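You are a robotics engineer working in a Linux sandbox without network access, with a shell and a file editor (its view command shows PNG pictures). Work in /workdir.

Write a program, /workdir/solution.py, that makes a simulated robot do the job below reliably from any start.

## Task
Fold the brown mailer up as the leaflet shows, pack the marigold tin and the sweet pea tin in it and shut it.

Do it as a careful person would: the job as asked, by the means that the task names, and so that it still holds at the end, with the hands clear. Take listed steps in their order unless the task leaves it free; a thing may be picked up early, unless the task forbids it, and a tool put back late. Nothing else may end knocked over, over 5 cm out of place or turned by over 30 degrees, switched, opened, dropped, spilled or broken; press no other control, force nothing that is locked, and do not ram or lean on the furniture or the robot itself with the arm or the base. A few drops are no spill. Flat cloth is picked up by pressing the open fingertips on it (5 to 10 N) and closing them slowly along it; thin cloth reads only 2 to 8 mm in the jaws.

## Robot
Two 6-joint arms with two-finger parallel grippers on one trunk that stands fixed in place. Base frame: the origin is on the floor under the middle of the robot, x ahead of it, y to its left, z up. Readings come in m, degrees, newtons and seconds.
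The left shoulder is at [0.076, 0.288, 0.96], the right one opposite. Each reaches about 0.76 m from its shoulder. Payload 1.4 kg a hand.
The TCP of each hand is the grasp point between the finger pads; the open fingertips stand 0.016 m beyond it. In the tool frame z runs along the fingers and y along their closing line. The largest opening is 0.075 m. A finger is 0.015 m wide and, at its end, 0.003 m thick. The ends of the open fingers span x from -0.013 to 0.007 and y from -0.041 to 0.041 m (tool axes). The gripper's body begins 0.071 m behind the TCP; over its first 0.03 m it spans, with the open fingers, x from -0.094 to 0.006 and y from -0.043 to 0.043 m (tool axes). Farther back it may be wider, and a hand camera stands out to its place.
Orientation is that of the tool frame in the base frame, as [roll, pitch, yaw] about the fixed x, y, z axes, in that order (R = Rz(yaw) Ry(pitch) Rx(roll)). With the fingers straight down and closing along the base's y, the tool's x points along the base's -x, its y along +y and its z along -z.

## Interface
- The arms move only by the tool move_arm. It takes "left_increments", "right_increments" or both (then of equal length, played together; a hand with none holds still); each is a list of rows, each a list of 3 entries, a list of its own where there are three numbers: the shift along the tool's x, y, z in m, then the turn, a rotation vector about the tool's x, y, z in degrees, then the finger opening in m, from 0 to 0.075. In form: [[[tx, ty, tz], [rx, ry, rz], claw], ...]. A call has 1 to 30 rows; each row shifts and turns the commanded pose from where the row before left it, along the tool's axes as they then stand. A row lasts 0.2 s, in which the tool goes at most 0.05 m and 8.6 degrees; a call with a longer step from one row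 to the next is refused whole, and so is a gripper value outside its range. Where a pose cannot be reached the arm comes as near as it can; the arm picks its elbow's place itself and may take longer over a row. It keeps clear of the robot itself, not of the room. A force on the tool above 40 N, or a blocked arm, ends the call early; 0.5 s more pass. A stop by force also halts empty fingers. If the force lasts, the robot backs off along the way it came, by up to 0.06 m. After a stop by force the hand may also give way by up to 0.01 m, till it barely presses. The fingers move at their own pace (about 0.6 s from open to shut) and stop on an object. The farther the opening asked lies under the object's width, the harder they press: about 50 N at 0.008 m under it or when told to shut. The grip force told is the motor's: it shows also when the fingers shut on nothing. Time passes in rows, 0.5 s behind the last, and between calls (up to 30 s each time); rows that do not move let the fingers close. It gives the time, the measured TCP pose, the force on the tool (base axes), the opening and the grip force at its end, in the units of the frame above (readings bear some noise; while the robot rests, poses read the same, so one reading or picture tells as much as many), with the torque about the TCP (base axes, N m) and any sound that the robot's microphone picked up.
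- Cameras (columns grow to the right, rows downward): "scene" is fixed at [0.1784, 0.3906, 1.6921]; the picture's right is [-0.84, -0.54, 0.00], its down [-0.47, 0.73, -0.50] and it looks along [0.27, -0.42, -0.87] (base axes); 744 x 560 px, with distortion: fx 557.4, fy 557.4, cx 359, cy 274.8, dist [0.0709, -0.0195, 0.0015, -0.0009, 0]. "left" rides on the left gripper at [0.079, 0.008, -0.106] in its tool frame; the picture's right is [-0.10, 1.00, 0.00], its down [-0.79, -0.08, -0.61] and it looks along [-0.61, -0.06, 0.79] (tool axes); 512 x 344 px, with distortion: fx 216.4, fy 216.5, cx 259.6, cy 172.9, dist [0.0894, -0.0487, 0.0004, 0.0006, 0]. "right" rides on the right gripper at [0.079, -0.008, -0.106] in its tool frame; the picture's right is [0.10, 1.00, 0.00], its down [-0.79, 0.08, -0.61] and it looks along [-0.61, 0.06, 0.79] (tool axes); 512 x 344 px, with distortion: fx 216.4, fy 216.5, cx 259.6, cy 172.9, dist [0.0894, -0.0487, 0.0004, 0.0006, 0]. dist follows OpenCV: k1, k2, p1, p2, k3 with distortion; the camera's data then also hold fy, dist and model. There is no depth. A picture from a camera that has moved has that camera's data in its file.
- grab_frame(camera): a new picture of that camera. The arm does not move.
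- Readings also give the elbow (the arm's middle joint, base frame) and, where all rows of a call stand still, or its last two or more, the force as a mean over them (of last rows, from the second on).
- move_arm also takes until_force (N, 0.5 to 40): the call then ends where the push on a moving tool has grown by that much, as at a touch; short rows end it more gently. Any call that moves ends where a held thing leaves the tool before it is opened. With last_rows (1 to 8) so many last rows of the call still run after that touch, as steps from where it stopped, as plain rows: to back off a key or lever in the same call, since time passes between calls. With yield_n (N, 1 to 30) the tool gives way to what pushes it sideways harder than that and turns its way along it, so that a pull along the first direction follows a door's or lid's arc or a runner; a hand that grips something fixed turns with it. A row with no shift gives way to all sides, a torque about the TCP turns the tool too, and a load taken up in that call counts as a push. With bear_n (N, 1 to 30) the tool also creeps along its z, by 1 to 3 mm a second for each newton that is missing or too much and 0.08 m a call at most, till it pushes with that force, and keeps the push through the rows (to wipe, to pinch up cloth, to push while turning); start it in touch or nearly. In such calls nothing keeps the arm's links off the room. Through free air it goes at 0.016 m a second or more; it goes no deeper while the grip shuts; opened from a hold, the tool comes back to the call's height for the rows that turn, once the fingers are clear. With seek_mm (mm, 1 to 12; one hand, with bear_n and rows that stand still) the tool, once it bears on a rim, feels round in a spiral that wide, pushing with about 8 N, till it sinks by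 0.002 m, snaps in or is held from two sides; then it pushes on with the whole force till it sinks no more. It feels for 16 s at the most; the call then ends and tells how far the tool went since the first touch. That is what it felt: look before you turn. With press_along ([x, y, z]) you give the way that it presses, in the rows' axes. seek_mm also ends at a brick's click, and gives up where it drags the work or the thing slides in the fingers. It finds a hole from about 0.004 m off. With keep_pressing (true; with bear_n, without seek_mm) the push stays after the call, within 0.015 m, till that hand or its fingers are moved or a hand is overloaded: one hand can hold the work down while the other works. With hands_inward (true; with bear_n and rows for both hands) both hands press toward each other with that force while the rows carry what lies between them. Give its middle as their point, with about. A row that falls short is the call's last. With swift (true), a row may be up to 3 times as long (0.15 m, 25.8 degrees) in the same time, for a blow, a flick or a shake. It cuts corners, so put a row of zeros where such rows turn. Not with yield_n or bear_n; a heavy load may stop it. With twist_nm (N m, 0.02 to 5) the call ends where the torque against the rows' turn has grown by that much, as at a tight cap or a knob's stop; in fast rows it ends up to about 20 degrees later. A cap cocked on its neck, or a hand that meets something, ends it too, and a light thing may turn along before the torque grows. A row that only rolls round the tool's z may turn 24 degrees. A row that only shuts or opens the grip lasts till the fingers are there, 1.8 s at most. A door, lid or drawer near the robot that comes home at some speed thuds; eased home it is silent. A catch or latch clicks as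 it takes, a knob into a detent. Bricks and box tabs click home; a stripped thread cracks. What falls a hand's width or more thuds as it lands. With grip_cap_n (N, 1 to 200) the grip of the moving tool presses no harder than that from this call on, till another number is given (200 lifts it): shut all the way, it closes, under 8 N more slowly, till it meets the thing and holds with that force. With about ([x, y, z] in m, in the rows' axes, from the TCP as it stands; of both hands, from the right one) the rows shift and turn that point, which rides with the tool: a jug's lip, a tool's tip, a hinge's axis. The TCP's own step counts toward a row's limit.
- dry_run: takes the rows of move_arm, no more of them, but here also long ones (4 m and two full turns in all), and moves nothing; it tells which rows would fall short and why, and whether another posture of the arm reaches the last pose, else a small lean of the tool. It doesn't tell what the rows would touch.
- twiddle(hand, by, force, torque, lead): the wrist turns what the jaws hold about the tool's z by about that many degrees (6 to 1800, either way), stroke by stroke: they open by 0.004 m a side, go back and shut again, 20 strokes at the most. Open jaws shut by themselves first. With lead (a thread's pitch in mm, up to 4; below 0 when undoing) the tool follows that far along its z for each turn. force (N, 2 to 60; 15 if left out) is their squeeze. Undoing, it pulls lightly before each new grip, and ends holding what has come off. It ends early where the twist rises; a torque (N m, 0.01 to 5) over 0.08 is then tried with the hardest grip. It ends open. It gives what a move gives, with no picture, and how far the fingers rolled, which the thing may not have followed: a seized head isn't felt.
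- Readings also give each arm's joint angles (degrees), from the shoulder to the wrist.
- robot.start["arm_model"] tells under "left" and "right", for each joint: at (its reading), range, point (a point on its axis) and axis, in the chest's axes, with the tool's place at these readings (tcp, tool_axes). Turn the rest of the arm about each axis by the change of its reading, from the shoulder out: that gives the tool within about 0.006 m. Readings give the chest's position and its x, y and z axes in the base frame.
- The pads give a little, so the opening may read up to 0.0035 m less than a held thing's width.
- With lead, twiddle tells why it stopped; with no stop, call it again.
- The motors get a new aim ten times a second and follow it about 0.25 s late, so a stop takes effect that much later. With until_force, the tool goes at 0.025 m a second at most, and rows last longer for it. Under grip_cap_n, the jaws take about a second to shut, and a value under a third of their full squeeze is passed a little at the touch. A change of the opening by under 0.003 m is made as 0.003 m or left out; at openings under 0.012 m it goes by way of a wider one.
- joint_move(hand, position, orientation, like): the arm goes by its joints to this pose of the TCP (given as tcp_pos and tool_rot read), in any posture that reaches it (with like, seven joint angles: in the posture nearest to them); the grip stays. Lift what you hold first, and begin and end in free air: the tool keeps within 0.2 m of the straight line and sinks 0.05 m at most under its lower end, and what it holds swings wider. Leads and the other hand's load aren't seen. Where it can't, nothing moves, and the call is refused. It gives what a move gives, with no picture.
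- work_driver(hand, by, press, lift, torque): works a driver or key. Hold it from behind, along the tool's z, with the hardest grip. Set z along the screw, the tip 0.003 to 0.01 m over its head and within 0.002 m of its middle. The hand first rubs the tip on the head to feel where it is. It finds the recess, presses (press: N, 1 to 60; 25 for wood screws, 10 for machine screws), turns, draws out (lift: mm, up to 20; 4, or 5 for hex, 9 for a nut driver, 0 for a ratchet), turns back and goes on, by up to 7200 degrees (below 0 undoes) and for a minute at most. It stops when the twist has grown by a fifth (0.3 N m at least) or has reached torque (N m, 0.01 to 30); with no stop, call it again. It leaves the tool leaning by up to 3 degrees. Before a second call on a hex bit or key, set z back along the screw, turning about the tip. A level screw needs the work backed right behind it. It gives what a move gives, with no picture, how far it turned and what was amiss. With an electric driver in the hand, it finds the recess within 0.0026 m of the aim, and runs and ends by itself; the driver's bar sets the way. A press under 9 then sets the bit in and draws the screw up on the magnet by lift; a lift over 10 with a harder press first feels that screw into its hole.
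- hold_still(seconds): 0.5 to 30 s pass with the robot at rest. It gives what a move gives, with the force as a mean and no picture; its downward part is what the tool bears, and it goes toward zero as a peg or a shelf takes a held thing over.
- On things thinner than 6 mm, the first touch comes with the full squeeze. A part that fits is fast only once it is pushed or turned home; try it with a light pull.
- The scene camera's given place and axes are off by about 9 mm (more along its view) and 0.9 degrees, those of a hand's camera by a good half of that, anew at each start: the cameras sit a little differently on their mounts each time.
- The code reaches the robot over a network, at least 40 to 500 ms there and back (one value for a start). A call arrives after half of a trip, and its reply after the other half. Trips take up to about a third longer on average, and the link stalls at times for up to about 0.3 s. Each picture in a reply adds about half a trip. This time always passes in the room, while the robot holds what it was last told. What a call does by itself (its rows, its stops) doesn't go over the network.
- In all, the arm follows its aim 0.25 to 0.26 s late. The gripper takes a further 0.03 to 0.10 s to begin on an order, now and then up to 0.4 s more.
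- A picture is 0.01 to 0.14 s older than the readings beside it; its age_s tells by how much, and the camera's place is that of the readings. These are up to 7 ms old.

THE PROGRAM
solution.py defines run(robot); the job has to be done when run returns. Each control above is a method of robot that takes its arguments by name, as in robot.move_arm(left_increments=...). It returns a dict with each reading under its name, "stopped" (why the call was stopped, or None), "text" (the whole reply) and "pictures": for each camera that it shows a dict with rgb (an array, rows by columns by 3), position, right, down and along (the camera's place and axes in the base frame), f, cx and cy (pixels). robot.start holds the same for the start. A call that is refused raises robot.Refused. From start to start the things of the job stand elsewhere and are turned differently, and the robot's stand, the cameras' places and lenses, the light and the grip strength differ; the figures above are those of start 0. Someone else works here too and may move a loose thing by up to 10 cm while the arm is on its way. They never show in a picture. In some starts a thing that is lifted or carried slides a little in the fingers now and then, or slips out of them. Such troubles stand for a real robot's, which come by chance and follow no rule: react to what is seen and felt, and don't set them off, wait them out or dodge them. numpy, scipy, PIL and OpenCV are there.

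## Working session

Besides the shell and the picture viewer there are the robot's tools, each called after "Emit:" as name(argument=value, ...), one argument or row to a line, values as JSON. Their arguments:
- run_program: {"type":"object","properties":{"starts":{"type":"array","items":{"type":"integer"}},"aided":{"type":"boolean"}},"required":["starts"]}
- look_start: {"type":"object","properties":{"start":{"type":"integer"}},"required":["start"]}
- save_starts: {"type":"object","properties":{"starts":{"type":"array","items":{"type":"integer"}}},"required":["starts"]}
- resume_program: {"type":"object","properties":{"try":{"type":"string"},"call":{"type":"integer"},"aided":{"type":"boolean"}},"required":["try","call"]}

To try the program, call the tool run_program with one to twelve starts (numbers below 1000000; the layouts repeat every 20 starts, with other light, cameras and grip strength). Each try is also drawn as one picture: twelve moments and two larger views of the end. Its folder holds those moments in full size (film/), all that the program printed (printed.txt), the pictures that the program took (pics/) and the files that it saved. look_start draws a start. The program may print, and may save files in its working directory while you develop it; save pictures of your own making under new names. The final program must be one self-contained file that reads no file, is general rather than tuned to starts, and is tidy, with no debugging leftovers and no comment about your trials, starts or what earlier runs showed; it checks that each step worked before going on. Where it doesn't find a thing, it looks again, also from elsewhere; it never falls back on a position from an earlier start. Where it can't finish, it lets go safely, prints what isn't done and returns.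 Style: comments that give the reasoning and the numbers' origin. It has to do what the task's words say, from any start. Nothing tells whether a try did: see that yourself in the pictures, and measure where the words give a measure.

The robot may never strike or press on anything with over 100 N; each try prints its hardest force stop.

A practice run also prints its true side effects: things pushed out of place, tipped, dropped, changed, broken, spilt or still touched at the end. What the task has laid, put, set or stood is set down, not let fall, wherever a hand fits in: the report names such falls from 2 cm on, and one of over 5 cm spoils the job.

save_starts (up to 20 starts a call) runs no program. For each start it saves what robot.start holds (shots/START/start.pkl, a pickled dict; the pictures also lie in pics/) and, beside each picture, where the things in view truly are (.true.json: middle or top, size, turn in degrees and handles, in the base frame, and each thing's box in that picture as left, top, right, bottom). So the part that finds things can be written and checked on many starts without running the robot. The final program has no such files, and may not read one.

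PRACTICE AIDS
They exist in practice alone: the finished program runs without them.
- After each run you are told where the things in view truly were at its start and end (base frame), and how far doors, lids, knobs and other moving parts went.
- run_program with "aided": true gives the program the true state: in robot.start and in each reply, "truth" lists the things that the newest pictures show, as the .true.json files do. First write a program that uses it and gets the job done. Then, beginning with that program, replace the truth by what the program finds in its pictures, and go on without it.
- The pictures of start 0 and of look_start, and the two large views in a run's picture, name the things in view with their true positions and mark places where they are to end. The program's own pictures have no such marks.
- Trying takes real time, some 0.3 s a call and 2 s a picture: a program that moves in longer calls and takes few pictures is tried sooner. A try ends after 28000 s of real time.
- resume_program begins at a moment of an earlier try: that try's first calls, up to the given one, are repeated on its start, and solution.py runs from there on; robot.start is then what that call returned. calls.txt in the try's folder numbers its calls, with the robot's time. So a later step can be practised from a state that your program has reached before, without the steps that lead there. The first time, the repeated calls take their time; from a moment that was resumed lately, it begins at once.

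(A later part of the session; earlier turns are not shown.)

```bash
cd /workdir; cat src/a_geom.py src/a_hand.py src/b_arm.py src/c_model.py
```

```text
import re
from collections import defaultdict, namedtuple
from contextlib import suppress
from copy import copy
from functools import cache, partial
from itertools import chain, compress, product

import cv2
import numpy as np
from scipy.ndimage import map_coordinates
from scipy.optimize import least_squares
from scipy.spatial.distance import cdist
from scipy.spatial.transform import Rotation

# All lengths are in mm and all angles in degrees; the robot's metres are converted where they come in.
X, Y, Z = np.eye(3)


class Trouble(Exception):
    """A step did not work out."""


class NoWay(Trouble):
    """A move could not be planned; nothing has moved."""


def vec(*parts):
    return np.array(parts, float)


def unit(v):
    v = np.asarray(v, float)
    return v / np.linalg.norm(v)


def sin(angle):
    return np.sin(np.radians(angle))


def cos(angle):
    return np.cos(np.radians(angle))


def angle_of(x, y):
    return np.degrees(np.arctan2(y, x))


def turn(axis, angle):
    """Rotation matrix about a unit axis, or one for each of many angles."""
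    x, y, z = axis
    cross, angle = np.array([[0, -z, y], [z, 0, -x], [-y, x, 0]]), np.asarray(angle)[..., None, None]
    return np.eye(3) + sin(angle) * cross + (1 - cos(angle)) * (cross @ cross)


def from_rotvec(v):
    angle = np.linalg.norm(v)
    return turn(np.asarray(v) / angle, angle) if angle > 1e-12 else np.eye(3)


def to_rotvec(R):
    return Rotation.from_matrix(R).as_rotvec(degrees=True)


def pose(position, R=np.eye(3)):
    T = np.zeros(np.shape(R)[:-2] + (4, 4))
    T[..., :3, :3], T[..., :3, 3], T[..., 3, 3] = R, position, 1
    return T


def inverse(T):
    return pose(-T[:3, :3].T @ T[:3, 3], T[:3, :3].T)


def apply(T, points):
    return np.asarray(points, float) @ T[:3, :3].T + T[:3, 3]


def nudge(T, six):
    """The pose shifted and turned about its own origin, both along the outer axes."""
    return pose(T[:3, 3] + six[:3], from_rotvec(six[3:]) @ T[:3, :3])


def difference(A, B):
    """The nudge that takes pose A to pose B."""
    return np.r_[B[:3, 3] - A[:3, 3], to_rotvec(B[:3, :3] @ A[:3, :3].T)]


def pieces(A, B, step, swing):
    """Into how many pieces the way from A to B must be cut to keep within a step and a swing."""
    d = difference(A, B)
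    return max(1, int(np.ceil(max(np.linalg.norm(d[:3]) / step, np.linalg.norm(d[3:]) / swing) - 1e-6)))


def raised(T, height):
    return pose(T[:3, 3] + height * Z, T[:3, :3])


# The hand in the tool's frame, as blocks from corner to corner: body, motor with wrist, and camera on its stalk.
BLOCKS = np.array([[(-94, -43, -101), (7, 43, -71)], [(-80, -36, -205), (-8, 36, -101)],
                   [(0, -23, -122), (97, 23, -90)]], float)
HAND_CORNERS = np.array([corner for block in BLOCKS for corner in product(*block.T)] + [(0, 0, 16)])
# A finger flares out behind its tip: how far behind, how wide toward -x, and how thick.
FLARE = np.array([(0, 18, 33, 44, 57, 65), (6, 18, 32, 44, 65, 94), (2.3, 5, 9.5, 15, 25, 25)])
# Radii of balls round the wrist's motors and up the forearm to the elbow, where the robot keeps its arms well apart.
BALLS = vec(38, 38, 48, 55, 90, 118, 128)
SPHERE = np.array([unit(p) for p in product((-1, 0, 1), repeat=3) if any(p)])
# The robot refuses moves that bring these balls (x, y, z, radius in the tool's frame) to the beam that carries its arms.
GUARD = np.array([(x, side * y, z, radius) for side in (-1, 1) for x, y, z, radius in (
    (-2, 35, 2, 20), (-34, 33, -46, 34), (-82, 50, -63, 23), (-7, 45, -53, 27), (85, 0, -124, 28), (-37, 0, -182, 40))], float)
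BEAM_POINTS = np.array(list(product(np.linspace(-90, 165, 8), np.linspace(-450, 450, 22), (815, 885))))
FINGER = 2.3    # thickness of a fingertip
NOTCH = 3.2     # the jaws take no smaller step than 3 mm
WEDGE = 55      # the lowest tilt at which the hand's body still clears the table


def off_beam(points):
    """How far points are from the robot's beam, and from the feet of the arms on it."""
    x, y, z = points[..., 0], abs(points[..., 1]), points[..., 2]
    out = np.stack([x - 155, y - 420, abs(z - 828) - 27], -1)
    return np.minimum(np.linalg.norm(np.maximum(out, 0), axis=-1) + np.minimum(out.max(-1), 0), np.hypot(x - 76, y - 288) - 35)


def jaws(out, tilt=0, lean=0, spin=0):
    """Tool axes for fingers that close along `out`, leant across that line and then tilted toward `out`."""
    upright = np.c_[np.cross(out, -Z), out, -Z] @ turn(Z, spin)
    return turn(np.cross(Z, out), tilt) @ turn(out, -lean) @ upright


def hand_clearance(T, gap, points):
    """About how far the points stay from the hand. Fingertips are placed more surely, and get 6 mm for free."""
    local = (points - T[:3, 3]) @ T[:3, :3]
    local = local[abs(local[:, 1]) < 80]
    blocks = np.maximum(BLOCKS[:, :1] - local, local - BLOCKS[:, 1:]).max(2)
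    x, y, back = local[:, 0], abs(local[:, 1]) - gap / 2, 16 - local[:, 2]
    wide, thick = (np.interp(back, FLARE[0], part) for part in FLARE[1:])
    fingers = np.max([-back, back - 87, x - 7, 0.75 * (-x - wide), -y, 0.9 * (y - thick)], 0)
    fingers = np.where(fingers > 0, fingers + np.interp(back, (20, 60), (6, 0)), fingers - 3)
    return min(blocks.min(initial=37), fingers.min(initial=37))


def wrist_clearance(balls, points, table):
    """How far the points and the table stay from wrist and forearm."""
    nearest = np.linalg.norm(points[:, None] - balls, axis=2).min(0, initial=200)
    return (np.minimum(nearest, balls[:, 2] - table) - BALLS).min()


def block_points(count):
    return [np.array(list(product(*np.linspace(low, high, count).T))) for low, high in BLOCKS]


@cache
def hand_points(gap, count=5):
    """Points all over the hand, `count` along each edge of its blocks."""
    return np.vstack(block_points(count) + [(x, side * (gap / 2 + thick), 16 - back) for side in (-1, 1)
                                            for back, wide, thick in FLARE.T
                                            for x in np.linspace(7, -wide, 2 + int(wide * count / 75))])


def arm_points(T, gap, balls):
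    return np.vstack([apply(T, hand_points(gap))] + [middle + radius * SPHERE for middle, radius in zip(balls, BALLS)])


def hand_parts(gap):
    """The hand as convex parts, each given by points on it: body, motor, fingers and, last, the camera."""
    body, motor, camera = block_points(5)
    flare = np.vstack([FLARE.T, FLARE.T[-1] + 22 * X])
    fingers = [np.array([(x, side * (gap / 2 + y), 17 - back) for back, wide, thick in flare[k:k + 2]
                         for x in (8, -wide - 2) for y in (-1.5, thick + 2)]) for side in (-1, 1) for k in range(6)]
    return [body * [1, 1.1, 1], motor, *fingers, camera]


JOINTS = [0, 1, 3, 4, 5, 6]     # the third of the seven readings is a dummy without range


class Chain:
    """An arm's kinematics, from the model that the robot hands over."""

    def __init__(self, start, hand):
        model = start["arm_model"][hand]
        chest = pose(1000 * np.array(start["chest position"]), np.array(start["chest axes"]).T)
        self.home = np.array(model["at"])[JOINTS]
        self.limits = np.array(model["range"])[JOINTS] + [4, -4]      # the robot stops some degrees short
        self.points = apply(chest, 1000 * np.array(model["point"])[JOINTS])
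        self.axes = np.array([unit(chest[:3, :3] @ a) for a in np.array(model["axis"])[JOINTS]])
        axes = Rotation.from_matrix(chest[:3, :3] @ np.array(model["tool_axes"]).T).as_matrix()
        self.tool = pose(apply(chest, 1000 * np.array(model["tcp"])), axes)
        T, points, axes = self.links(vec(0, 0, 0, 0, 90, 0))      # the arm stretched straight up
        self.upright = np.array(points)
        self.sense = axes[0][2]         # the left arm counts its first, fifth and sixth joint the other way round
        self.wrist = apply(inverse(T), vec(*self.upright[5, :2], self.upright[4, 2]))

    def links(self, q):
        """The tool's pose, and a point and the direction of each joint's axis."""
        R, p, points, axes = np.eye(3), np.zeros(3), [], []
        for point, axis, angle in zip(self.points, self.axes, np.moveaxis(q - self.home, -1, 0)):
            points.append(R @ point + p)
            axes.append(R @ axis)
            R = R @ turn(axis, angle)
            p = points[-1] - R @ point
        return pose(p, R) @ self.tool, points, axes

    def forward(self, q):
        return self.links(q)[0]

    def jacobian(self, q):
        """The tool's pose, and its shift (mm) and turn (degrees) per degree of each joint."""
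        T, points, axes = self.links(q)
        return T, np.vstack([np.radians(np.cross(axes, T[:3, 3] - points)).T, np.transpose(axes)])

    def rough(self, poses):
        """Joint angles for many poses at once, in closed form, and how many degrees the elbow is from straight."""
        foot, shoulder, elbow, forearm, wrist = self.upright[:5]
        R = poses[..., :3, :3]
        x, y, z = np.moveaxis(poses[..., :3, 3] + R @ self.wrist - vec(*foot[:2], shoulder[2]), -1, 0)
        heading = angle_of(x, y)
        across = R[..., 1, :] * cos(heading)[..., None] - R[..., 0, :] * sin(heading)[..., None]
        pitch = angle_of(R[..., 2, 2], R[..., 0, 2] * cos(heading) + R[..., 1, 2] * sin(heading)) % 360
        out = np.hypot(x, y) - (shoulder - foot)[0] - (wrist - forearm)[2] * sin(pitch)
        up = z - (wrist - forearm)[2] * cos(pitch)
        a, b = np.linalg.norm(elbow - shoulder), np.linalg.norm(forearm - elbow)
        stretch = (out ** 2 + up ** 2 - a * a - b * b) / (2 * a * b)
        bend = np.degrees(np.arccos(np.clip(stretch, -1, 1)))
        q2 = angle_of(up, out) - angle_of(a + b * cos(bend), b * sin(bend))
        q3 = bend - angle_of((forearm - elbow)[2], (forearm - elbow)[0])
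        side, roll = -np.degrees(np.arcsin(np.clip(across[..., 2], -1, 1))), angle_of(across[..., 1], across[..., 0])
        q = np.stack([self.sense * heading, q2, q3, pitch - q2 - q3, 90 + self.sense * side, self.sense * roll], -1)
        return q, bend - 100 * np.maximum(stretch - 1, 0)

    def balls(self, poses):
        """Middles of the balls round wrist and forearm. The wrist's motors stand out in the arm's plane, not the hand's."""
        wrist = poses[..., :3, 3] + poses[..., :3, :3] @ self.wrist
        ahead = (wrist - self.upright[0]) * [1, 1, 0]
        ahead /= np.linalg.norm(ahead, axis=-1, keepdims=True)
        pitch = angle_of(poses[..., 2, 2], (poses[..., :3, 2] * ahead).sum(-1))[..., None]
        along, outward = sin(pitch) * ahead + cos(pitch) * Z, sin(pitch) * Z - cos(pitch) * ahead
        foot, shoulder, top = self.upright[:3]
        lift = self.rough(poses)[0][..., 1:2]
        elbow = vec(*foot[:2], shoulder[2]) + (shoulder - foot)[0] * ahead + (top - shoulder)[2] * (sin(lift) * ahead + cos(lift) * Z)
        forearm = np.linspace(wrist - 74 * along, elbow, 5)
        return np.stack([wrist + 45 * outward, wrist + 78 * outward, *forearm], -2)

    def solve(self, goal, q, limits=(-360, 360)):
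        """Joint angles for a pose, and by how much they miss it (a degree counts as 3 mm)."""
        weight = vec(1, 1, 1, 3, 3, 3)
        for _ in range(50):
            T, J = self.jacobian(q)
            miss = difference(T, goal) * weight
            if np.linalg.norm(miss) < 0.02:
                break
            J = J * weight[:, None]
            step = np.linalg.solve(J.T @ J + 0.005 * np.eye(6), J.T @ miss)
            q = np.clip(q + step * min(1, 20 / abs(step).max()), *limits)
        return q, np.linalg.norm(miss)


def halt_in(reply):
    """Why a move has ended early, if it has."""
    return reply["stopped"] or next((text for key, text in reply.items() if "out of reach" in key), None)


class Arm:
    """One arm, moved by where its fingers truly are.

    Each joint is a spring behind a dead band of friction. So the command leads every joint by that
    dead band in the way it has to go, and further by the wind-up that a wanted push takes.
    """

    STIFFNESS = np.radians(vec(80, 80, 80, 10, 10, 10))     # N m per degree: read torque over lag

    def __init__(self, robot, hand):
        self.robot, self.hand = robot, hand
        self.chain = Chain(robot.start, hand)
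        self.offset = np.zeros(6)       # true joint angles less the read ones
        self.clicks, self.partner, self.refused = 0, None, []
        self.read(robot.start)
        self.take_command(self.told)
        self.unsure = True
        self.lead = {way: way * vec(0.2, 0.7, 0.5, 0.3, 0.35, 0.4) for way in (-1, 1)}
        self.opening = 75.0
        self.extra = 0.0
        self.load = np.zeros((0, 3))    # points of a carried thing, in the tool's frame
        self.mount = self.given_mount = inverse(self.told) @ camera_pose(robot.start["pictures"][hand])

    def read(self, reply):
        get = lambda name: np.array(reply[f"{self.hand}_{name}"], float)
        told = pose(1000 * get("tcp_pos"), Rotation.from_euler("xyz", get("tool_rot"), degrees=True).as_matrix())
        self.q = self.chain.solve(told, get("joint angles")[JOINTS])[0]      # finer than the joints' readings
        self.told = told
        self.clicks += str(reply.get("heard")).count("click")
        if any(key.startswith(self.hand) and "out of reach" in key for key in reply):
            self.refused = self.refused[-2:] + [self.q]
        self.force, self.torque = get("wrist_force"), get("torque")
        self.gap, self.grip = 1000 * float(get("opening")), float(get("grasp_force"))

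    def pose(self):
        return self.chain.forward(self.q + self.offset)

    def goal(self):
        return self.chain.forward(self.aim + self.offset)

    def joints_for(self, T, near):
        q, miss = self.chain.solve(T, near + self.offset, self.chain.limits.T + self.offset)
        return q - self.offset, miss

    def slack(self, poses, push=0):
        """Degrees that the tightest joint has to spare at each pose. Nearness to the robot's beam counts alike,
        and so does nearness to a posture that the robot has refused."""
        q, bend = self.chain.rough(poses)
        q = q - self.offset
        slack = np.minimum(np.minimum(q - self.chain.limits[:, 0], self.chain.limits[:, 1] - q).min(1), (bend - 20) / 2)
        near = (slack > -10) & ((poses[:, 0, :3] @ GUARD[:, :3].T).min(1) + poses[:, 0, 3] < 260)
        read, joints, _ = self.chain.links(q[near])
        hand = off_beam(GUARD[:, :3] @ read[:, :3, :3].transpose(0, 2, 1) + read[:, None, :3, 3]) - GUARD[:, 3]
        # It is the command that is guarded, and for a push that is wound up by some 1.6 mm to the newton.
        slack[near] = np.minimum(slack[near], (np.minimum(hand.min(1), off_beam(joints[3]) - 55) - 5 - 1.6 * push) / 2)
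        return np.min([slack] + [abs(q - refused).max(1) - 6 for refused in self.refused], 0)

    def parts(self, with_camera):
        """The arm as convex parts, as they hide things in a picture."""
        T, joints, _ = self.chain.links(self.q + self.offset)
        spine = np.vstack([np.linspace(a, b, 8) for a, b in zip(joints[:4], joints[1:5])])
        links = [np.vstack([a + 52 * SPHERE, b + 52 * SPHERE]) for a, b in zip(spine, spine[1:])]
        return links + [apply(T, part) for part in hand_parts(self.gap)[:None if with_camera else -1]]

    def balls_in(self, frame, T):
        return apply(inverse(frame), self.chain.balls(frame @ T))

    def command_for(self, q, push):
        lead = np.where(self.way > 0, self.lead[1], self.lead[-1]) * abs(self.way)
        J = self.chain.jacobian(q)[1]
        torque = np.degrees(J[:3].T) @ push[:3] / 1000 + J[3:].T @ push[3:]
        return self.chain.forward(q + lead + torque / self.STIFFNESS)

    def orders_to(self, T, gap, force, step, swing):
        """The (command, opening) pairs that lead to a pose where the fingertips exert a force."""
        orders, last = [], self.goal()
        push = np.r_[force, np.cross(16 * T[:3, 2], force) / 1000]
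        count = max(pieces(last, T, step + 0.05, swing + 0.05), int(np.linalg.norm(push - self.push) / 3))
        for k in range(1, count + 1):
            q, miss = self.joints_for(nudge(last, difference(last, T) * k / count), self.aim)
            if miss > 2:
                raise Trouble(f"the {self.hand} arm cannot reach its place")
            self.way = np.where(abs(q - self.aim) > 0.03, np.sign(q - self.aim), self.way)
            self.aim = q
            between = float(self.opening + (gap - self.opening) * k / count)
            orders.append((self.command_for(q, self.push + (push - self.push) * k / count), between))
        self.opening, self.push = float(gap), push
        return orders

    def move(self, path, opening=None, force=(0, 0, 0), step=30, swing=7, free=False, **options):
        """Follows poses in rows of at most `step` and `swing`; `opening` and `force` may be given per pose."""
        path, before = [path] if isinstance(path, np.ndarray) else path, self.q
        openings = np.broadcast_to(self.opening if opening is None else opening, len(path))
        stations = zip(path, openings, np.broadcast_to(force, (len(path), 3)))
        self.send([order for station in stations for order in self.orders_to(*station, step, swing)], options, min(45, 1.3 * step))
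        if free:
            self.learn(before)

    def move_together(self, stations):
        """Moves this arm and the other in step; each station gives a (pose, force) for either."""
        arms, rows = (self, self.partner), []
        for station in stations:
            ways = [(arm.command, arm.orders_to(T, arm.opening, force, 45, 8)[-1][0]) for arm, (T, force) in zip(arms, station)]
            count = max(pieces(*way, 20, 5) for way in ways)
            rows += [[arm.row_to(nudge(a, difference(a, b) * k / count), arm.opening) for arm, (a, b) in zip(arms, ways)]
                     for k in range(1, count + 1)]
        for k in range(0, len(rows), 30):
            reply = self.robot.move_arm(**{f"{arm.hand}_increments": list(own) for arm, own in zip(arms, zip(*rows[k:k + 30]))})
            for arm in arms:
                arm.read(reply)
            if halt_in(reply):
                for arm in arms:
                    arm.take_command(arm.told)
                    arm.unsure = True
                raise Trouble(f"the arms stopped: {halt_in(reply)}")

    def row_to(self, T, gap):
        row, self.command = inverse(self.command) @ T, T
        return [(row[:3, 3] / 1000).tolist(), to_rotvec(row[:3, :3]).tolist(), gap / 1000]

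    def posture(self, T):
        q, miss = self.joints_for(T, self.chain.rough(T)[0] - self.offset)
        if miss > 1:
            raise Trouble(f"the {self.hand} arm cannot reach its place")
        return q

    def between(self, first, last):
        """Poses along a move by the joints, which stay within their ranges on the way."""
        count = int(abs(last - first).max() / 4) + 1
        return [self.chain.forward(self.offset + q) for q in np.linspace(first, last, count + 1)[1:]]

    def travel(self, T, opening=None):
        self.move(self.between(self.aim, self.posture(T)), opening, step=45, swing=8, free=True)

    def send(self, orders, options, step=45):
        """Plays (command, opening) pairs as rows, within the 50 mm and 8.6 degrees that a row may have."""
        for _ in range(len(orders) // 10 + 5):
            orders = [(nudge(a, difference(a, b) * k / count), gap)
                      for a, (b, gap) in zip([self.command] + [T for T, _ in orders], orders)
                      for count in [pieces(a, b, step, 8)] for k in range(1, count + 1)]
            rows = [self.row_to(*order) for order in orders[:30]]
            reply = self.robot.move_arm(**{f"{self.hand}_increments": rows}, **options)
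            self.read(reply)
            halt = halt_in(reply)
            # Card that gives way between the fingers is reported as a lost thing; that is no reason to stop.
            lost = re.search(r"row (\d+).*left the tool", halt or "")
            if reply["stopped"]:
                self.partner.recover(reply)
            if halt:
                self.command, self.unsure = self.told, True
                if not lost:
                    break
            orders = orders[int(lost[1]) - 1 if lost else 30:]
            if not orders:
                return
        self.take_command(self.command)
        raise Trouble(f"the {self.hand} arm stopped: {halt}")

    def recover(self, reply):
        """A stop of the other arm also sets this one's command to where it is, which ends a push; so push anew."""
        self.read(reply)
        wanted, self.command, self.unsure = self.command, self.told, True
        if self.push.any():
            self.send([(wanted, self.opening)], {}, 15)
        else:
            self.take_command(self.told)

    def take_command(self, T):
        self.command, self.aim = T, self.chain.solve(T, self.q)[0]
        self.way, self.push = np.zeros(6), np.zeros(6)

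    def make_sure(self):
        """A stop leaves the command only roughly known; a move by the joints, in free air, sets it exactly."""
        if self.unsure:
            T = self.chain.forward(self.aim)
            angles = Rotation.from_matrix(T[:3, :3]).as_euler("xyz", degrees=True)
            self.read(self.robot.joint_move(hand=self.hand, position=(T[:3, 3] / 1000).tolist(),
                                            orientation=angles.tolist(), like=np.insert(self.aim, 2, 0).tolist()))
            self.take_command(T)
            self.unsure = False

    def learn(self, before):
        """After a move through free air, what a joint trails its command by is its dead band."""
        lag = self.chain.solve(self.command, self.q)[0] - self.q
        for k in np.nonzero((self.q - before) * self.way > 0.1)[0]:
            self.adapt(k, 0.6 * (lag[k] - self.lead[int(self.way[k])][k]))

    def adapt(self, joint, change):
        """Friction and sag account for 1.2 degrees at most; more would mean that the hand has met something."""
        lead = self.lead[int(self.way[joint])]
        lead[joint] = np.clip(lead[joint] + change, -1.2, 1.2)

    def settle(self, tolerance=0.8):
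        """In free air, leads the joints that are still off the rest of their way."""
        for _ in range(4):
            miss = difference(self.pose(), self.goal())
            if np.linalg.norm(miss[:3]) < tolerance and np.linalg.norm(miss[3:]) < tolerance / 2:
                return
            off = self.aim - self.q
            self.way = np.where(abs(off) > 0.04, np.sign(off), 0)
            self.send([(self.command_for(self.aim, self.push), self.opening)], {})
            for k in np.nonzero(self.way)[0]:
                self.adapt(k, 0.8 * (self.aim[k] - self.q[k]))


TABLE = 740.0       # height of the table top
CARD = 1.6          # thickness of the card
TIN_RADIUS, TIN_HEIGHT, BOARD = 26.5, 26.0, 11.0     # the tins, and the thickness of the board under them


def placed(x, y, yaw):
    return pose(vec(x, y, TABLE), turn(Z, yaw))


def placement(T):
    return vec(T[0, 3], T[1, 3], angle_of(T[0, 0], T[1, 0]))


def mirrored(outline):
    return [(-u, v) for u, v in outline[::-1]]


def blank_panels():
    """Name -> (parent, a point of the crease, the crease's axis, outline), all in the flat blank.

    The box's frame has u along the long side (to the right, seen from the front), v from the front
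    toward the lid and w up; its origin is on the table under the middle of the floor.
    """
    notch = [(11 * cos(a), -105.4 + 11 * sin(a)) for a in range(180, -1, -36)]
    tuck = [(73.6, 209.8), (73.4, 238), (68.6, 250.5), (57, 257.4)]
    panels = {
        "floor": (None, None, None, [(-85.7, -53.5), (85.7, -53.5), (85.7, 53.5), (-85.7, 53.5)]),
        "front": ("floor", (0, -53.5), -X, [(83.4, -105.4), (83.4, -53.5), (-83.4, -53.5), (-83.4, -105.4)] + notch),
        "back": ("floor", (0, 53.5), X, [(-83.4, 53.5), (83.4, 53.5), (83.4, 105.4), (-83.4, 105.4)]),
        "lid": ("back", (0, 105.4), X, [(-78, 105.4), (78, 105.4), (78, 209.8), (-78, 209.8)]),
        "tuck": ("lid", (0, 209.8), X, tuck + mirrored(tuck)),
    }
    ear = [(83.4, 55.3), (132.8, 55.3), (132.8, 88.3), (109.6, 102), (83.4, 104.4)]
    inner = [(142.7, 51.3), (193.3, 48.4), (193.3, 38.5), (195.1, 36.5), (195.1, 20), (193.3, 18)]
    right = {
        "back ear": ("back", 83.4, ear),
        "front ear": ("front", 83.4, [(u, -v) for u, v in ear[::-1]]),
        "outer": ("floor", 85.7, [(85.7, -54.2), (137.8, -54.2), (137.8, 54.2), (85.7, 54.2)]),
        "top": ("{} outer", 137.8, [(137.8, -53), (142.7, -52), (142.7, 52), (137.8, 53)]),
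        "inner": ("{} top", 142.7, [(u, -v) for u, v in inner] + inner[::-1]),
        "wing": ("lid", 78, [(78, 108), (85, 110), (95, 115.5), (107.3, 128.3), (121.7, 152.5), (121.7, 190.7), (78, 206.2)]),
    }
    for side, sign in (("right", 1), ("left", -1)):
        for name, (parent, u, outline) in right.items():
            panels[f"{side} {name}"] = (parent.format(side), (sign * u, 0), -sign * Y,
                                        outline if sign > 0 else mirrored(outline))
    return panels


PANELS = blank_panels()


def panel_poses(angles):
    """Where each panel's part of the flat blank is taken by these fold angles (missing ones are flat)."""
    poses = {}
    for name, (parent, point, axis, _) in PANELS.items():
        if parent is None:
            poses[name] = np.eye(4)
        else:
            R, p = turn(axis, angles.get(name, 0)), vec(*point, CARD / 2)
            poses[name] = poses[parent] @ pose(p - R @ p, R)
    return poses


def corners(name):
    outline = np.array(PANELS[name][3], float)
    return np.c_[outline, np.full(len(outline), CARD / 2)]


def along_rim(name, pitch):
    rim = corners(name)
    return np.vstack([np.linspace(a, b, int(np.linalg.norm(b - a) / pitch) + 1, endpoint=False)
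                      for a, b in zip(rim, np.roll(rim, -1, 0))])


def all_over(name):
    rim = corners(name)[:, :2].astype(np.float32)
    inside = [(u, v, CARD / 2) for u, v in product(*(np.arange(min(c) + 4, max(c), 9) for c in rim.T))
              if cv2.pointPolygonTest(rim, (float(u), float(v)), False) > 0]
    return np.vstack([along_rim(name, 6), np.reshape(inside, (-1, 3))])


RIMS = {name: along_rim(name, 18) for name in PANELS}
GRIDS = {name: all_over(name) for name in PANELS}


def card_points(angles, points=GRIDS):
    return np.vstack([apply(T, points[name]) for name, T in panel_poses(angles).items()])


def thinned(points, pitch=5):
    return points[np.unique(np.round(points / pitch) @ vec(1, 1e3, 1e6), return_index=True)[1]]


FLAT = thinned(card_points({}), 22)


def on_panel(name, angles, u, v, off=0):
    """A point `off` the panel's outer face, and the way in which a push there folds it."""
    T = panel_poses(angles)[name]
    return apply(T, (u, v, -off)), T[:3, 2]
```

```bash
cd /workdir; cat src/f_plan.py; cat src/h_bench.py src/i_steps.py
```

```text
class Thing:
    """Something that stands on the table, as a block with rounded corners, whose sides may lean back."""

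    def __init__(self, place, half, radius, height, lean=0):
        self.place, self.half, self.radius, self.height, self.lean = place, half, radius, height, lean

    def beside(self, points):
        local = (points[..., :2] - self.place[:2, 3]) @ self.place[:2, :2]
        out = abs(local) - self.half
        return np.linalg.norm(np.maximum(out, 0), axis=-1) + np.minimum(out.max(-1), 0) - self.radius

    def distance(self, points):
        up = points[..., 2] - TABLE
        return np.maximum(self.beside(points) + self.lean * up, up - self.height)


def room_among(things, poses, points):
    """For each pose, how far the points that ride on it stay from all things, up to 40 mm."""
    room, middle = np.full(len(poses), 40.0), (points.min(0) + points.max(0)) / 2
    for thing in things:
        size = np.linalg.norm(points - middle, axis=1).max()
        near = thing.distance(poses[:, :3, :3] @ middle + poses[:, :3, 3]) < size + 40
        placed_points = points @ poses[near, :3, :3].transpose(0, 2, 1) + poses[near, None, :3, 3]
        room[near] = np.minimum(room[near], thing.distance(placed_points).min(1))
    return room


def arm_room(things, arm, poses, gap):
    """The same for a hand with its wrist and forearm."""
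    balls = arm.chain.balls(poses)
    return np.min([room_among(things, poses, hand_points(gap, 3))] +
                  [(thing.distance(balls) - BALLS).min(1) for thing in things], 0)


class Key:
    """A moment of a stroke, in the box's frame: the middle between the fingertips and how the hand is swung
    about it, the opening, the force to exert, the fold angles by then, and whether the tips touch anything.
    A stroke that slides the box also says how far that has `moved` by then."""

    def __init__(self, point, swing=np.eye(3), gap=0, force=(0, 0, 0), angles=None, touching=True, moved=np.eye(4)):
        self.frame, self.gap, self.force = moved @ pose(point, swing), gap, vec(*force)
        self.angles, self.touching, self.moved = angles or {}, bool(touching), moved

    def in_the_way(self, points, T):
        """The points that the hand, at pose T, is not meant to touch: not those at its tips or between its jaws."""
        if not self.touching:
            return points
        x, y, z = ((points - T[:3, 3]) @ T[:3, :3]).T
        at_tips = x ** 2 + (abs(y) - self.gap / 2) ** 2 + (z - 16) ** 2 < 17 ** 2
        return points[~(at_tips | (0 < self.gap < 15) & (abs(y) < 11) & (z > -60))]


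def grasp(R, shift=(0, 0, 0)):
    """The tool's pose in a key's frame, set so that the lowest corner of the 10 x 5 mm tips is on its level."""
    return pose(shift + (5 * abs(R[2, 0]) + 2.3 * abs(R[2, 1])) * Z - 16 * R[:, 2], R)


def leanings(out, leans, cost=0.15, shifts=((0, 0, 0),)):
    """Grasps that close along `out`, each with its cost: the less it leans, the better."""
    least = min(map(np.linalg.norm, shifts))
    return [(grasp(jaws(out, 0, lean, spin), shift), cost * abs(lean) + 0.03 * (np.linalg.norm(shift) - least))
            for lean in leans for spin in (0, 180) for shift in shifts]


def pointings(tilts, shifts=((0, 0, 0),), cost=0.1):
    """Grasps for shut fingers that only press, and so may come from any side."""
    return [(grasp(jaws(turn(Z, way) @ X, tilt, 0, spin), shift), cost * tilt + 0.03 * np.linalg.norm(shift))
            for tilt in tilts for way in range(0, 360, 15 if tilt else 45) for spin in range(0, 360 if tilt else 45, 45)
            for shift in shifts]


NO_GO = -99.0


def merit_of(slack, room):
    """Up to 12 degrees of slack in the joints and 12 mm of room count; under 1 and 3 it is not tried."""
    return np.where((slack >= 1) & (room >= 3), np.minimum(slack, 12) + np.minimum(room, 12) - 12, NO_GO)


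class Stroke:
    """What a hand does in one go: named runs of keys, and the grasps that might do for them."""

    def __init__(self, grasps, **runs):
        self.grasps, self.costs = np.array([G for G, _ in grasps]), np.array([cost for _, cost in grasps])
        self.runs = runs
        self.keys = [key for run in runs.values() for key in run]
        self.checked = self.keys[:1] + [key for run in runs.values() for key in run[(len(run) - 1) % 3::3]]

    def among(self, angles):
        """Notes where the card stands at each key, given the folds that the stroke leaves alone."""
        cards, rims = ([apply(key.moved, card_points({**angles, **key.angles}, points)) for key in self.checked]
                       for points in (GRIDS, RIMS))
        self.raised = [points[points[:, 2] > 4] for points in cards]      # what lies flat counts as table
        self.rim = thinned(np.vstack(rims), 8)
        return self

    def reach(self, arm, boxes, bench, usable, keys):
        """The slack and the room among other things, for each place of the box and each usable grasp."""
        slack, room = np.full((2, len(boxes), len(self.grasps)), NO_GO)
        place, which = np.nonzero(np.broadcast_to(usable, slack.shape))
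        least, roll = np.full(len(place), 99.0), None
        for key in keys:
            poses = boxes[place] @ key.frame @ self.grasps[which]
            now, before, roll = arm.slack(poses, np.linalg.norm(key.force)), roll, arm.chain.rough(poses)[0][:, 5]
            if before is not None:
                now[abs(roll - before) > 150] = NO_GO       # the roll would jump from one end of its range to the other
            if key.touching and key.frame[2, 3] < 4:
                now[poses[:, 0, 3] < bench.edge + 15 + key.gap / 2] = NO_GO     # there is no table under the tips
            least = np.minimum(least, now)
            place, which, roll, least = (part[least >= 1] for part in (place, which, roll, least))
        slack[place, which], room[place, which] = least, 40
        for key in self.checked:
            around = arm_room(bench.things.values(), arm, boxes[place] @ key.frame @ self.grasps[which], key.gap)
            room[place, which] = np.minimum(room[place, which], around - 6)     # their places are less sure
            place, which = (part[around >= 9] for part in (place, which))
        return slack, room

    def room(self, G, leeway, arm=None, box=None, busy=()):
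        """How far a grasp keeps from table and card, and from `busy`: the card and the arm that the other hand moves.
        Card gives when it is grazed, so it may be allowed some leeway."""
        least, busy = 12, list(zip(busy, (leeway, 0)))
        if any(hand_clearance(self.keys[2].frame @ G, 0, points[::8]) + spare < 3 for points, spare in busy):    # a quick test
            return 0
        for key, own in zip(self.checked, self.raised):
            T = key.frame @ G
            balls, least = arm and arm.balls_in(box, T), min(least, apply(T, HAND_CORNERS[:-1])[:, 2].min())
            for points, spare in [(own, leeway)] + busy * key.touching:
                least = min(least, hand_clearance(T, key.gap, key.in_the_way(points, T)) + spare)
                if arm:
                    least = min(least, wrist_clearance(balls, points, spare) + spare)
                if least < 3:
                    return least
        return least

    def chart(self, arms, boxes, bench):
        """For each arm, the merit of the best grasp at each of many places of the box."""
        card = np.array([self.room(G, bench.leeway) for G in self.grasps])
        found = [self.reach(arm, boxes, bench, card >= 3, self.checked) for arm in arms]
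        return [(merit_of(slack, np.minimum(room, card)) - self.costs).max(1) for slack, room in found]

    def choose(self, arm, box, bench, busy=(), shy=0):
        """The best grasp at one place, with its merit. `shy` is a cost per mm for keeping toward the other arm."""
        (slack,), (room,) = self.reach(arm, box[None], bench, True, self.keys)
        toward = arm.chain.sense * (box @ self.keys[-1].frame @ self.grasps @ vec(0, 0, -120, 1))[:, 1]
        shyness = shy * (toward - toward.min())
        bound, best, chosen = merit_of(slack, room) - self.costs - shyness, NO_GO, (NO_GO, None)
        for k in np.argsort(-bound):
            if bound[k] <= best + 0.5:
                break
            merit = merit_of(slack[k], min(room[k], self.room(self.grasps[k], bench.leeway, arm, box, busy))) - self.costs[k]
            if merit - shyness[k] > best:
                best, chosen = merit - shyness[k], (merit, self.grasps[k])
        return chosen

    def swept(self, arm, box, G):
        """All that the card passes through, and all that the arm does."""
        hand = [arm_points(key.frame @ G, key.gap, arm.balls_in(box, key.frame @ G)) for key in self.checked]
        return thinned(np.vstack(self.raised)), thinned(np.vstack(hand))


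class Step:
    """A part of the job that is done with the box in one place: one hand's stroke, while the other may hold.
    If the box cannot be moved afterwards, the place has to suit the step that comes `then` as well."""

    def __init__(self, angles, stroke, hold=None, hands=("left", "right"), then=None):
        self.stroke, self.hold, self.hands, self.then = stroke.among(angles), hold and hold.among(angles), hands, then

    def chart(self, boxes, bench):
        """A quick rating of many places. The holding hand is only asked to be able to reach the floor."""
        arms, merits = [bench.arms[hand] for hand in self.hands], np.full(len(boxes), NO_GO)
        free = bench.margin(boxes, self.stroke.rim) > 15
        ratings = self.stroke.chart(arms, boxes[free], bench)
        for arm, rating in zip(arms, ratings) if self.hold else ():
            far = np.linalg.norm(boxes[free, :2, 3] - arm.partner.chain.points[0, :2], axis=1)
            rating -= np.interp(far, (480, 620, 680), (0, 6, 99))
        merits[free] = np.max(ratings, 0)
        return np.minimum(merits, self.then.chart(boxes, bench)) if self.then else merits

    def plan(self, box, bench, margin=6):
        """(merit, grip for the stroke, grip for the holding hand) at one place, or None."""
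        plans, following = [], self.then.plan(box, bench) if self.then else (np.inf,)
        if not following or bench.margin(box[None], self.stroke.rim)[0] <= margin:
            return None
        for arm in map(bench.arms.get, self.hands):
            tried = None
            for shy in (0, 0.04, 0.2):
                merit, G = self.stroke.choose(arm, box, bench, shy=shy)
                if G is None or np.array_equal(G, tried):
                    continue
                grip, tried = Grip(bench, arm, self.stroke, G), G
                if not self.hold:
                    plans.append((min(merit, following[0]), grip, None))
                    break
                held, H = self.hold.choose(arm.partner, box, bench, self.stroke.swept(arm, box, G))
                if H is not None:
                    plans.append((min(merit, held + 6), grip, Grip(bench, arm.partner, self.hold, H)))
                if held > 0:
                    break
        return max(plans, key=lambda plan: plan[0], default=None)


class Grip:
    """A stroke as one arm plays it, with the grasp that was chosen."""

    def __init__(self, bench, arm, stroke, G):
        self.bench, self.arm, self.stroke = bench, arm, stroke
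        self.chosen, self.G, self.pinching = G, G @ pose(-arm.extra * Z), False

    def poses(self, keys):
        return [self.bench.box @ key.frame @ self.G for key in keys]

    def stations(self, run):
        keys = self.stroke.runs[run]
        return zip(self.poses(keys), [self.bench.box[:3, :3] @ key.force for key in keys])

    def come(self):
        first = self.stroke.keys[0]
        self.bench.travel(self.arm, self.poses([first])[0], 0 if self.pinching else first.gap)

    def play(self, run, gap=None, step=7, swing=5, **options):
        """Plays a run, given by its name or as keys."""
        keys = self.stroke.runs[run] if isinstance(run, str) else run
        gap = 0 if self.pinching else [key.gap for key in keys] if gap is None else gap
        self.arm.move(self.poses(keys), gap,
                      [self.bench.box[:3, :3] @ key.force for key in keys], step=step, swing=swing, **options)

    def pinch(self, run, force):
        """Shuts the jaws where a run ends. With a cap on their force they take about a second over it."""
        self.pinching = True
        self.play(self.stroke.runs[run][-1:], grip_cap_n=force)
        self.arm.read(self.arm.robot.hold_still(seconds=0.7))

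    def take_hold(self):
        self.play("near", step=20, free=True)
        if "shut" in self.stroke.runs:
            self.pinch("shut", 20)
        else:
            self.play("press", step=3)

    def let_go(self):
        self.pinching = False
        self.play(self.stroke.runs["away"][:1], grip_cap_n=200)
        self.play("away", step=10)

    def insist(self, run, beyond=0):
        """Pushes on until the fingertips read as being at a run's last key, or so far `beyond` it."""
        key, more = self.stroke.runs[run][-1], 0
        for _ in range(4):
            tips = inverse(self.bench.box) @ self.arm.pose() @ inverse(self.G)
            lag = beyond + (key.frame - tips)[:3, 3] @ unit(key.force)
            if lag < 1 or more > 14:
                break
            more = min(more + lag, 15)
            self.arm.move(self.bench.box @ pose(more * unit(key.force)) @ key.frame @ self.G, key.gap,
                          self.bench.box[:3, :3] @ key.force, step=4)


class Bench:
    """The two arms and what is known of the table; moves the hands about without knocking anything."""

    def __init__(self, robot):
        self.robot = robot
        self.arms = {hand: Arm(robot, hand) for hand in ("left", "right")}
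        self.arms["left"].partner, self.arms["right"].partner = self.arms["right"], self.arms["left"]
        self.box, self.angles = None, {}
        self.guesses = []       # what else the folds may be, after a step and before it has been looked at
        self.leeway = 0         # by how much plans may cut into their distance from the card
        self.things, self.edge = {}, 0      # whatever else stands on the table, and the x of its near edge

    def margin(self, boxes, card):
        """How far the card keeps from other things and from the robot, and its floor from the table's edge."""
        nearest = lambda points: (boxes[:, 0, :3] @ points.T).min(1, initial=1e3) + boxes[:, 0, 3]
        return np.min([room_among(self.things.values(), boxes, card), nearest(corners("floor")) - self.edge,
                       nearest(card[card[:, 2] > 50]) - 150, nearest(card.mean(0)[None]) - self.edge - 25], 0)

    def rest_pose(self, arm):
        side = -arm.chain.sense
        return pose(vec(300, 530 * side, TABLE + 215), turn(Z, 20 * side) @ jaws(Y))

    def room_for(self, arm, gap):
        """A function that tells how clear the arm and its load keep of everything, at the worst of some poses."""
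        other = arm.partner
        points = np.vstack([arm_points(other.pose(), other.gap, other.chain.balls(other.pose()))] +
                           [apply(self.box, card_points({**self.angles, **guess}))
                            for guess in [{}, *self.guesses] if self.box is not None])

        def room(poses):
            load = np.vstack([apply(T, arm.load) for T in poses])
            return min(arm_room(self.things.values(), arm, poses, gap).min(), cdist(load, points).min(initial=99),
                       *(thing.distance(load).min(initial=99) for thing in self.things.values()),
                       *(min(hand_clearance(T, gap, points), apply(T, HAND_CORNERS)[:, 2].min() - TABLE,
                             wrist_clearance(balls, points, TABLE)) for T, balls in zip(poses, arm.chain.balls(poses))))

        return room

    def travel(self, arm, T, gap=None):
        """Through free air, straight by the joints or by the shortest detour over the table that keeps clear."""
        opening = arm.opening if gap is None else gap
        room, first, last = self.room_for(arm, arm.gap if len(arm.load) else opening), arm.aim, arm.posture(T)
        ends = np.array([arm.goal(), T])
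        need, spare = min(20, room(ends) - 3), min(0, arm.slack(ends).min()) - 1
        clear = lambda poses: arm.slack(poses).min() > spare and room(poses) > need
        lifts = [vec(0, -a, b, c, 0, 0) for a in (0, 12, 24, 36) for b, c in ((0, 0), (-15, 15), (15, 0))]
        bound = lambda q: np.clip(q, *(arm.chain.limits + [3, -3]).T)
        rest = arm.posture(self.rest_pose(arm))
        ways = [[first, bound(first + a), *via, bound(last + b), last] for a in lifts for b in lifts for via in ([], [rest])]
        ways.sort(key=lambda way: abs(np.diff(way, axis=0) * vec(1, 1, 1, 0.5, 0.5, 0.2)).sum())
        known = {}
        for way in ways:
            legs = [(a, b) for a, b in zip(way, way[1:]) if abs(a - b).max() > 0.01]
            for a, b in legs:
                key = (a.tobytes(), b.tobytes())
                known[key] = known[key] if key in known else clear(np.array(arm.between(a, b)))
                if not known[key]:
                    break
            else:
                arm.move([P for a, b in legs for P in arm.between(a, b)] + [T], opening, step=45, swing=8, free=True)
                return arm.make_sure()
        raise NoWay(f"there is no free way for the {arm.hand} hand")

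    def withdraw(self, arm):
        """Backs a hand out of whatever it was doing, along its fingers or else upward."""
        T, room = arm.pose(), self.room_for(arm, arm.gap)
        if room(T[None]) > 12 and not arm.push.any():
            return
        with suppress(Trouble):
            arm.move(T, min(arm.gap + 12 * (arm.gap > 0.8), 75), grip_cap_n=200)
        ways = [nudge(T, np.r_[75 * unit(way), 0, 0, 0]) for way in (-T[:3, 2], Z - T[:3, 2], Z, Z + X - T[:3, 2])]
        for away in sorted(ways, key=lambda away: arm.slack(away[None])[0] < 0):
            with suppress(Trouble):
                return arm.move(away, step=8)

    def park(self, arm):
        if np.linalg.norm(difference(arm.goal(), self.rest_pose(arm))) > 5:
            self.travel(arm, self.rest_pose(arm))


def floor_hold(spots):
    return hold_stroke(vec(0, 0, 0), [(u, v, 0) for u, v in spots])


def prise_step(name, angles):
    return Step(angles, prise_stroke(name))


def wall_step(name, angles):
    stroke, clear = (front_stroke(), (5, 18)) if name == "front" else (back_stroke(), (-24, -36))
    return Step(angles, stroke, floor_hold(product((-35, 0, 35), clear)))


def side_hold(side):
    return floor_hold((-side_of(side) * u, v) for u in (20, 45, 65) for v in (-15, 15))


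def ear_step(name, angles):
    return Step(angles, ear_stroke(name, angles), side_hold(name))


def square_step(name, angles):
    return Step(angles, square_stroke(name, angles))


def flap_step(side, angles):
    return Step(angles, flap_stroke(side), side_hold(side))


def roll_step(side, angles):
    return Step(angles, roll_stroke(side, angles), side_hold(side))


def wing_step(side, angles):
    return Step(angles, wing_stroke(side, angles), floor_hold((-side_of(side) * u, v) for u in (0, 25, 50) for v in (-25, 0)))


def tuck_step(angles):
    return Step(angles, tuck_stroke(angles), carry_stroke([np.eye(4)], sides=True))


def pack_step(spot, hand, angles):
    axes = [jaws(turn(Z, way) @ Y, 0, lean) for way in range(0, 360, 15) for lean in range(-27, 28, 9)]
    return Step(angles, tin_stroke(vec(*spot, CARD), tin_grasps(axes), 60, 66), hands=[hand])


def lower_step(angles):
    return Step(angles, lower_stroke(angles), then=lid_step({**angles, "lid": 26}))


def lid_step(angles):
    return Step(angles, lid_stroke(angles), stop_stroke())
```

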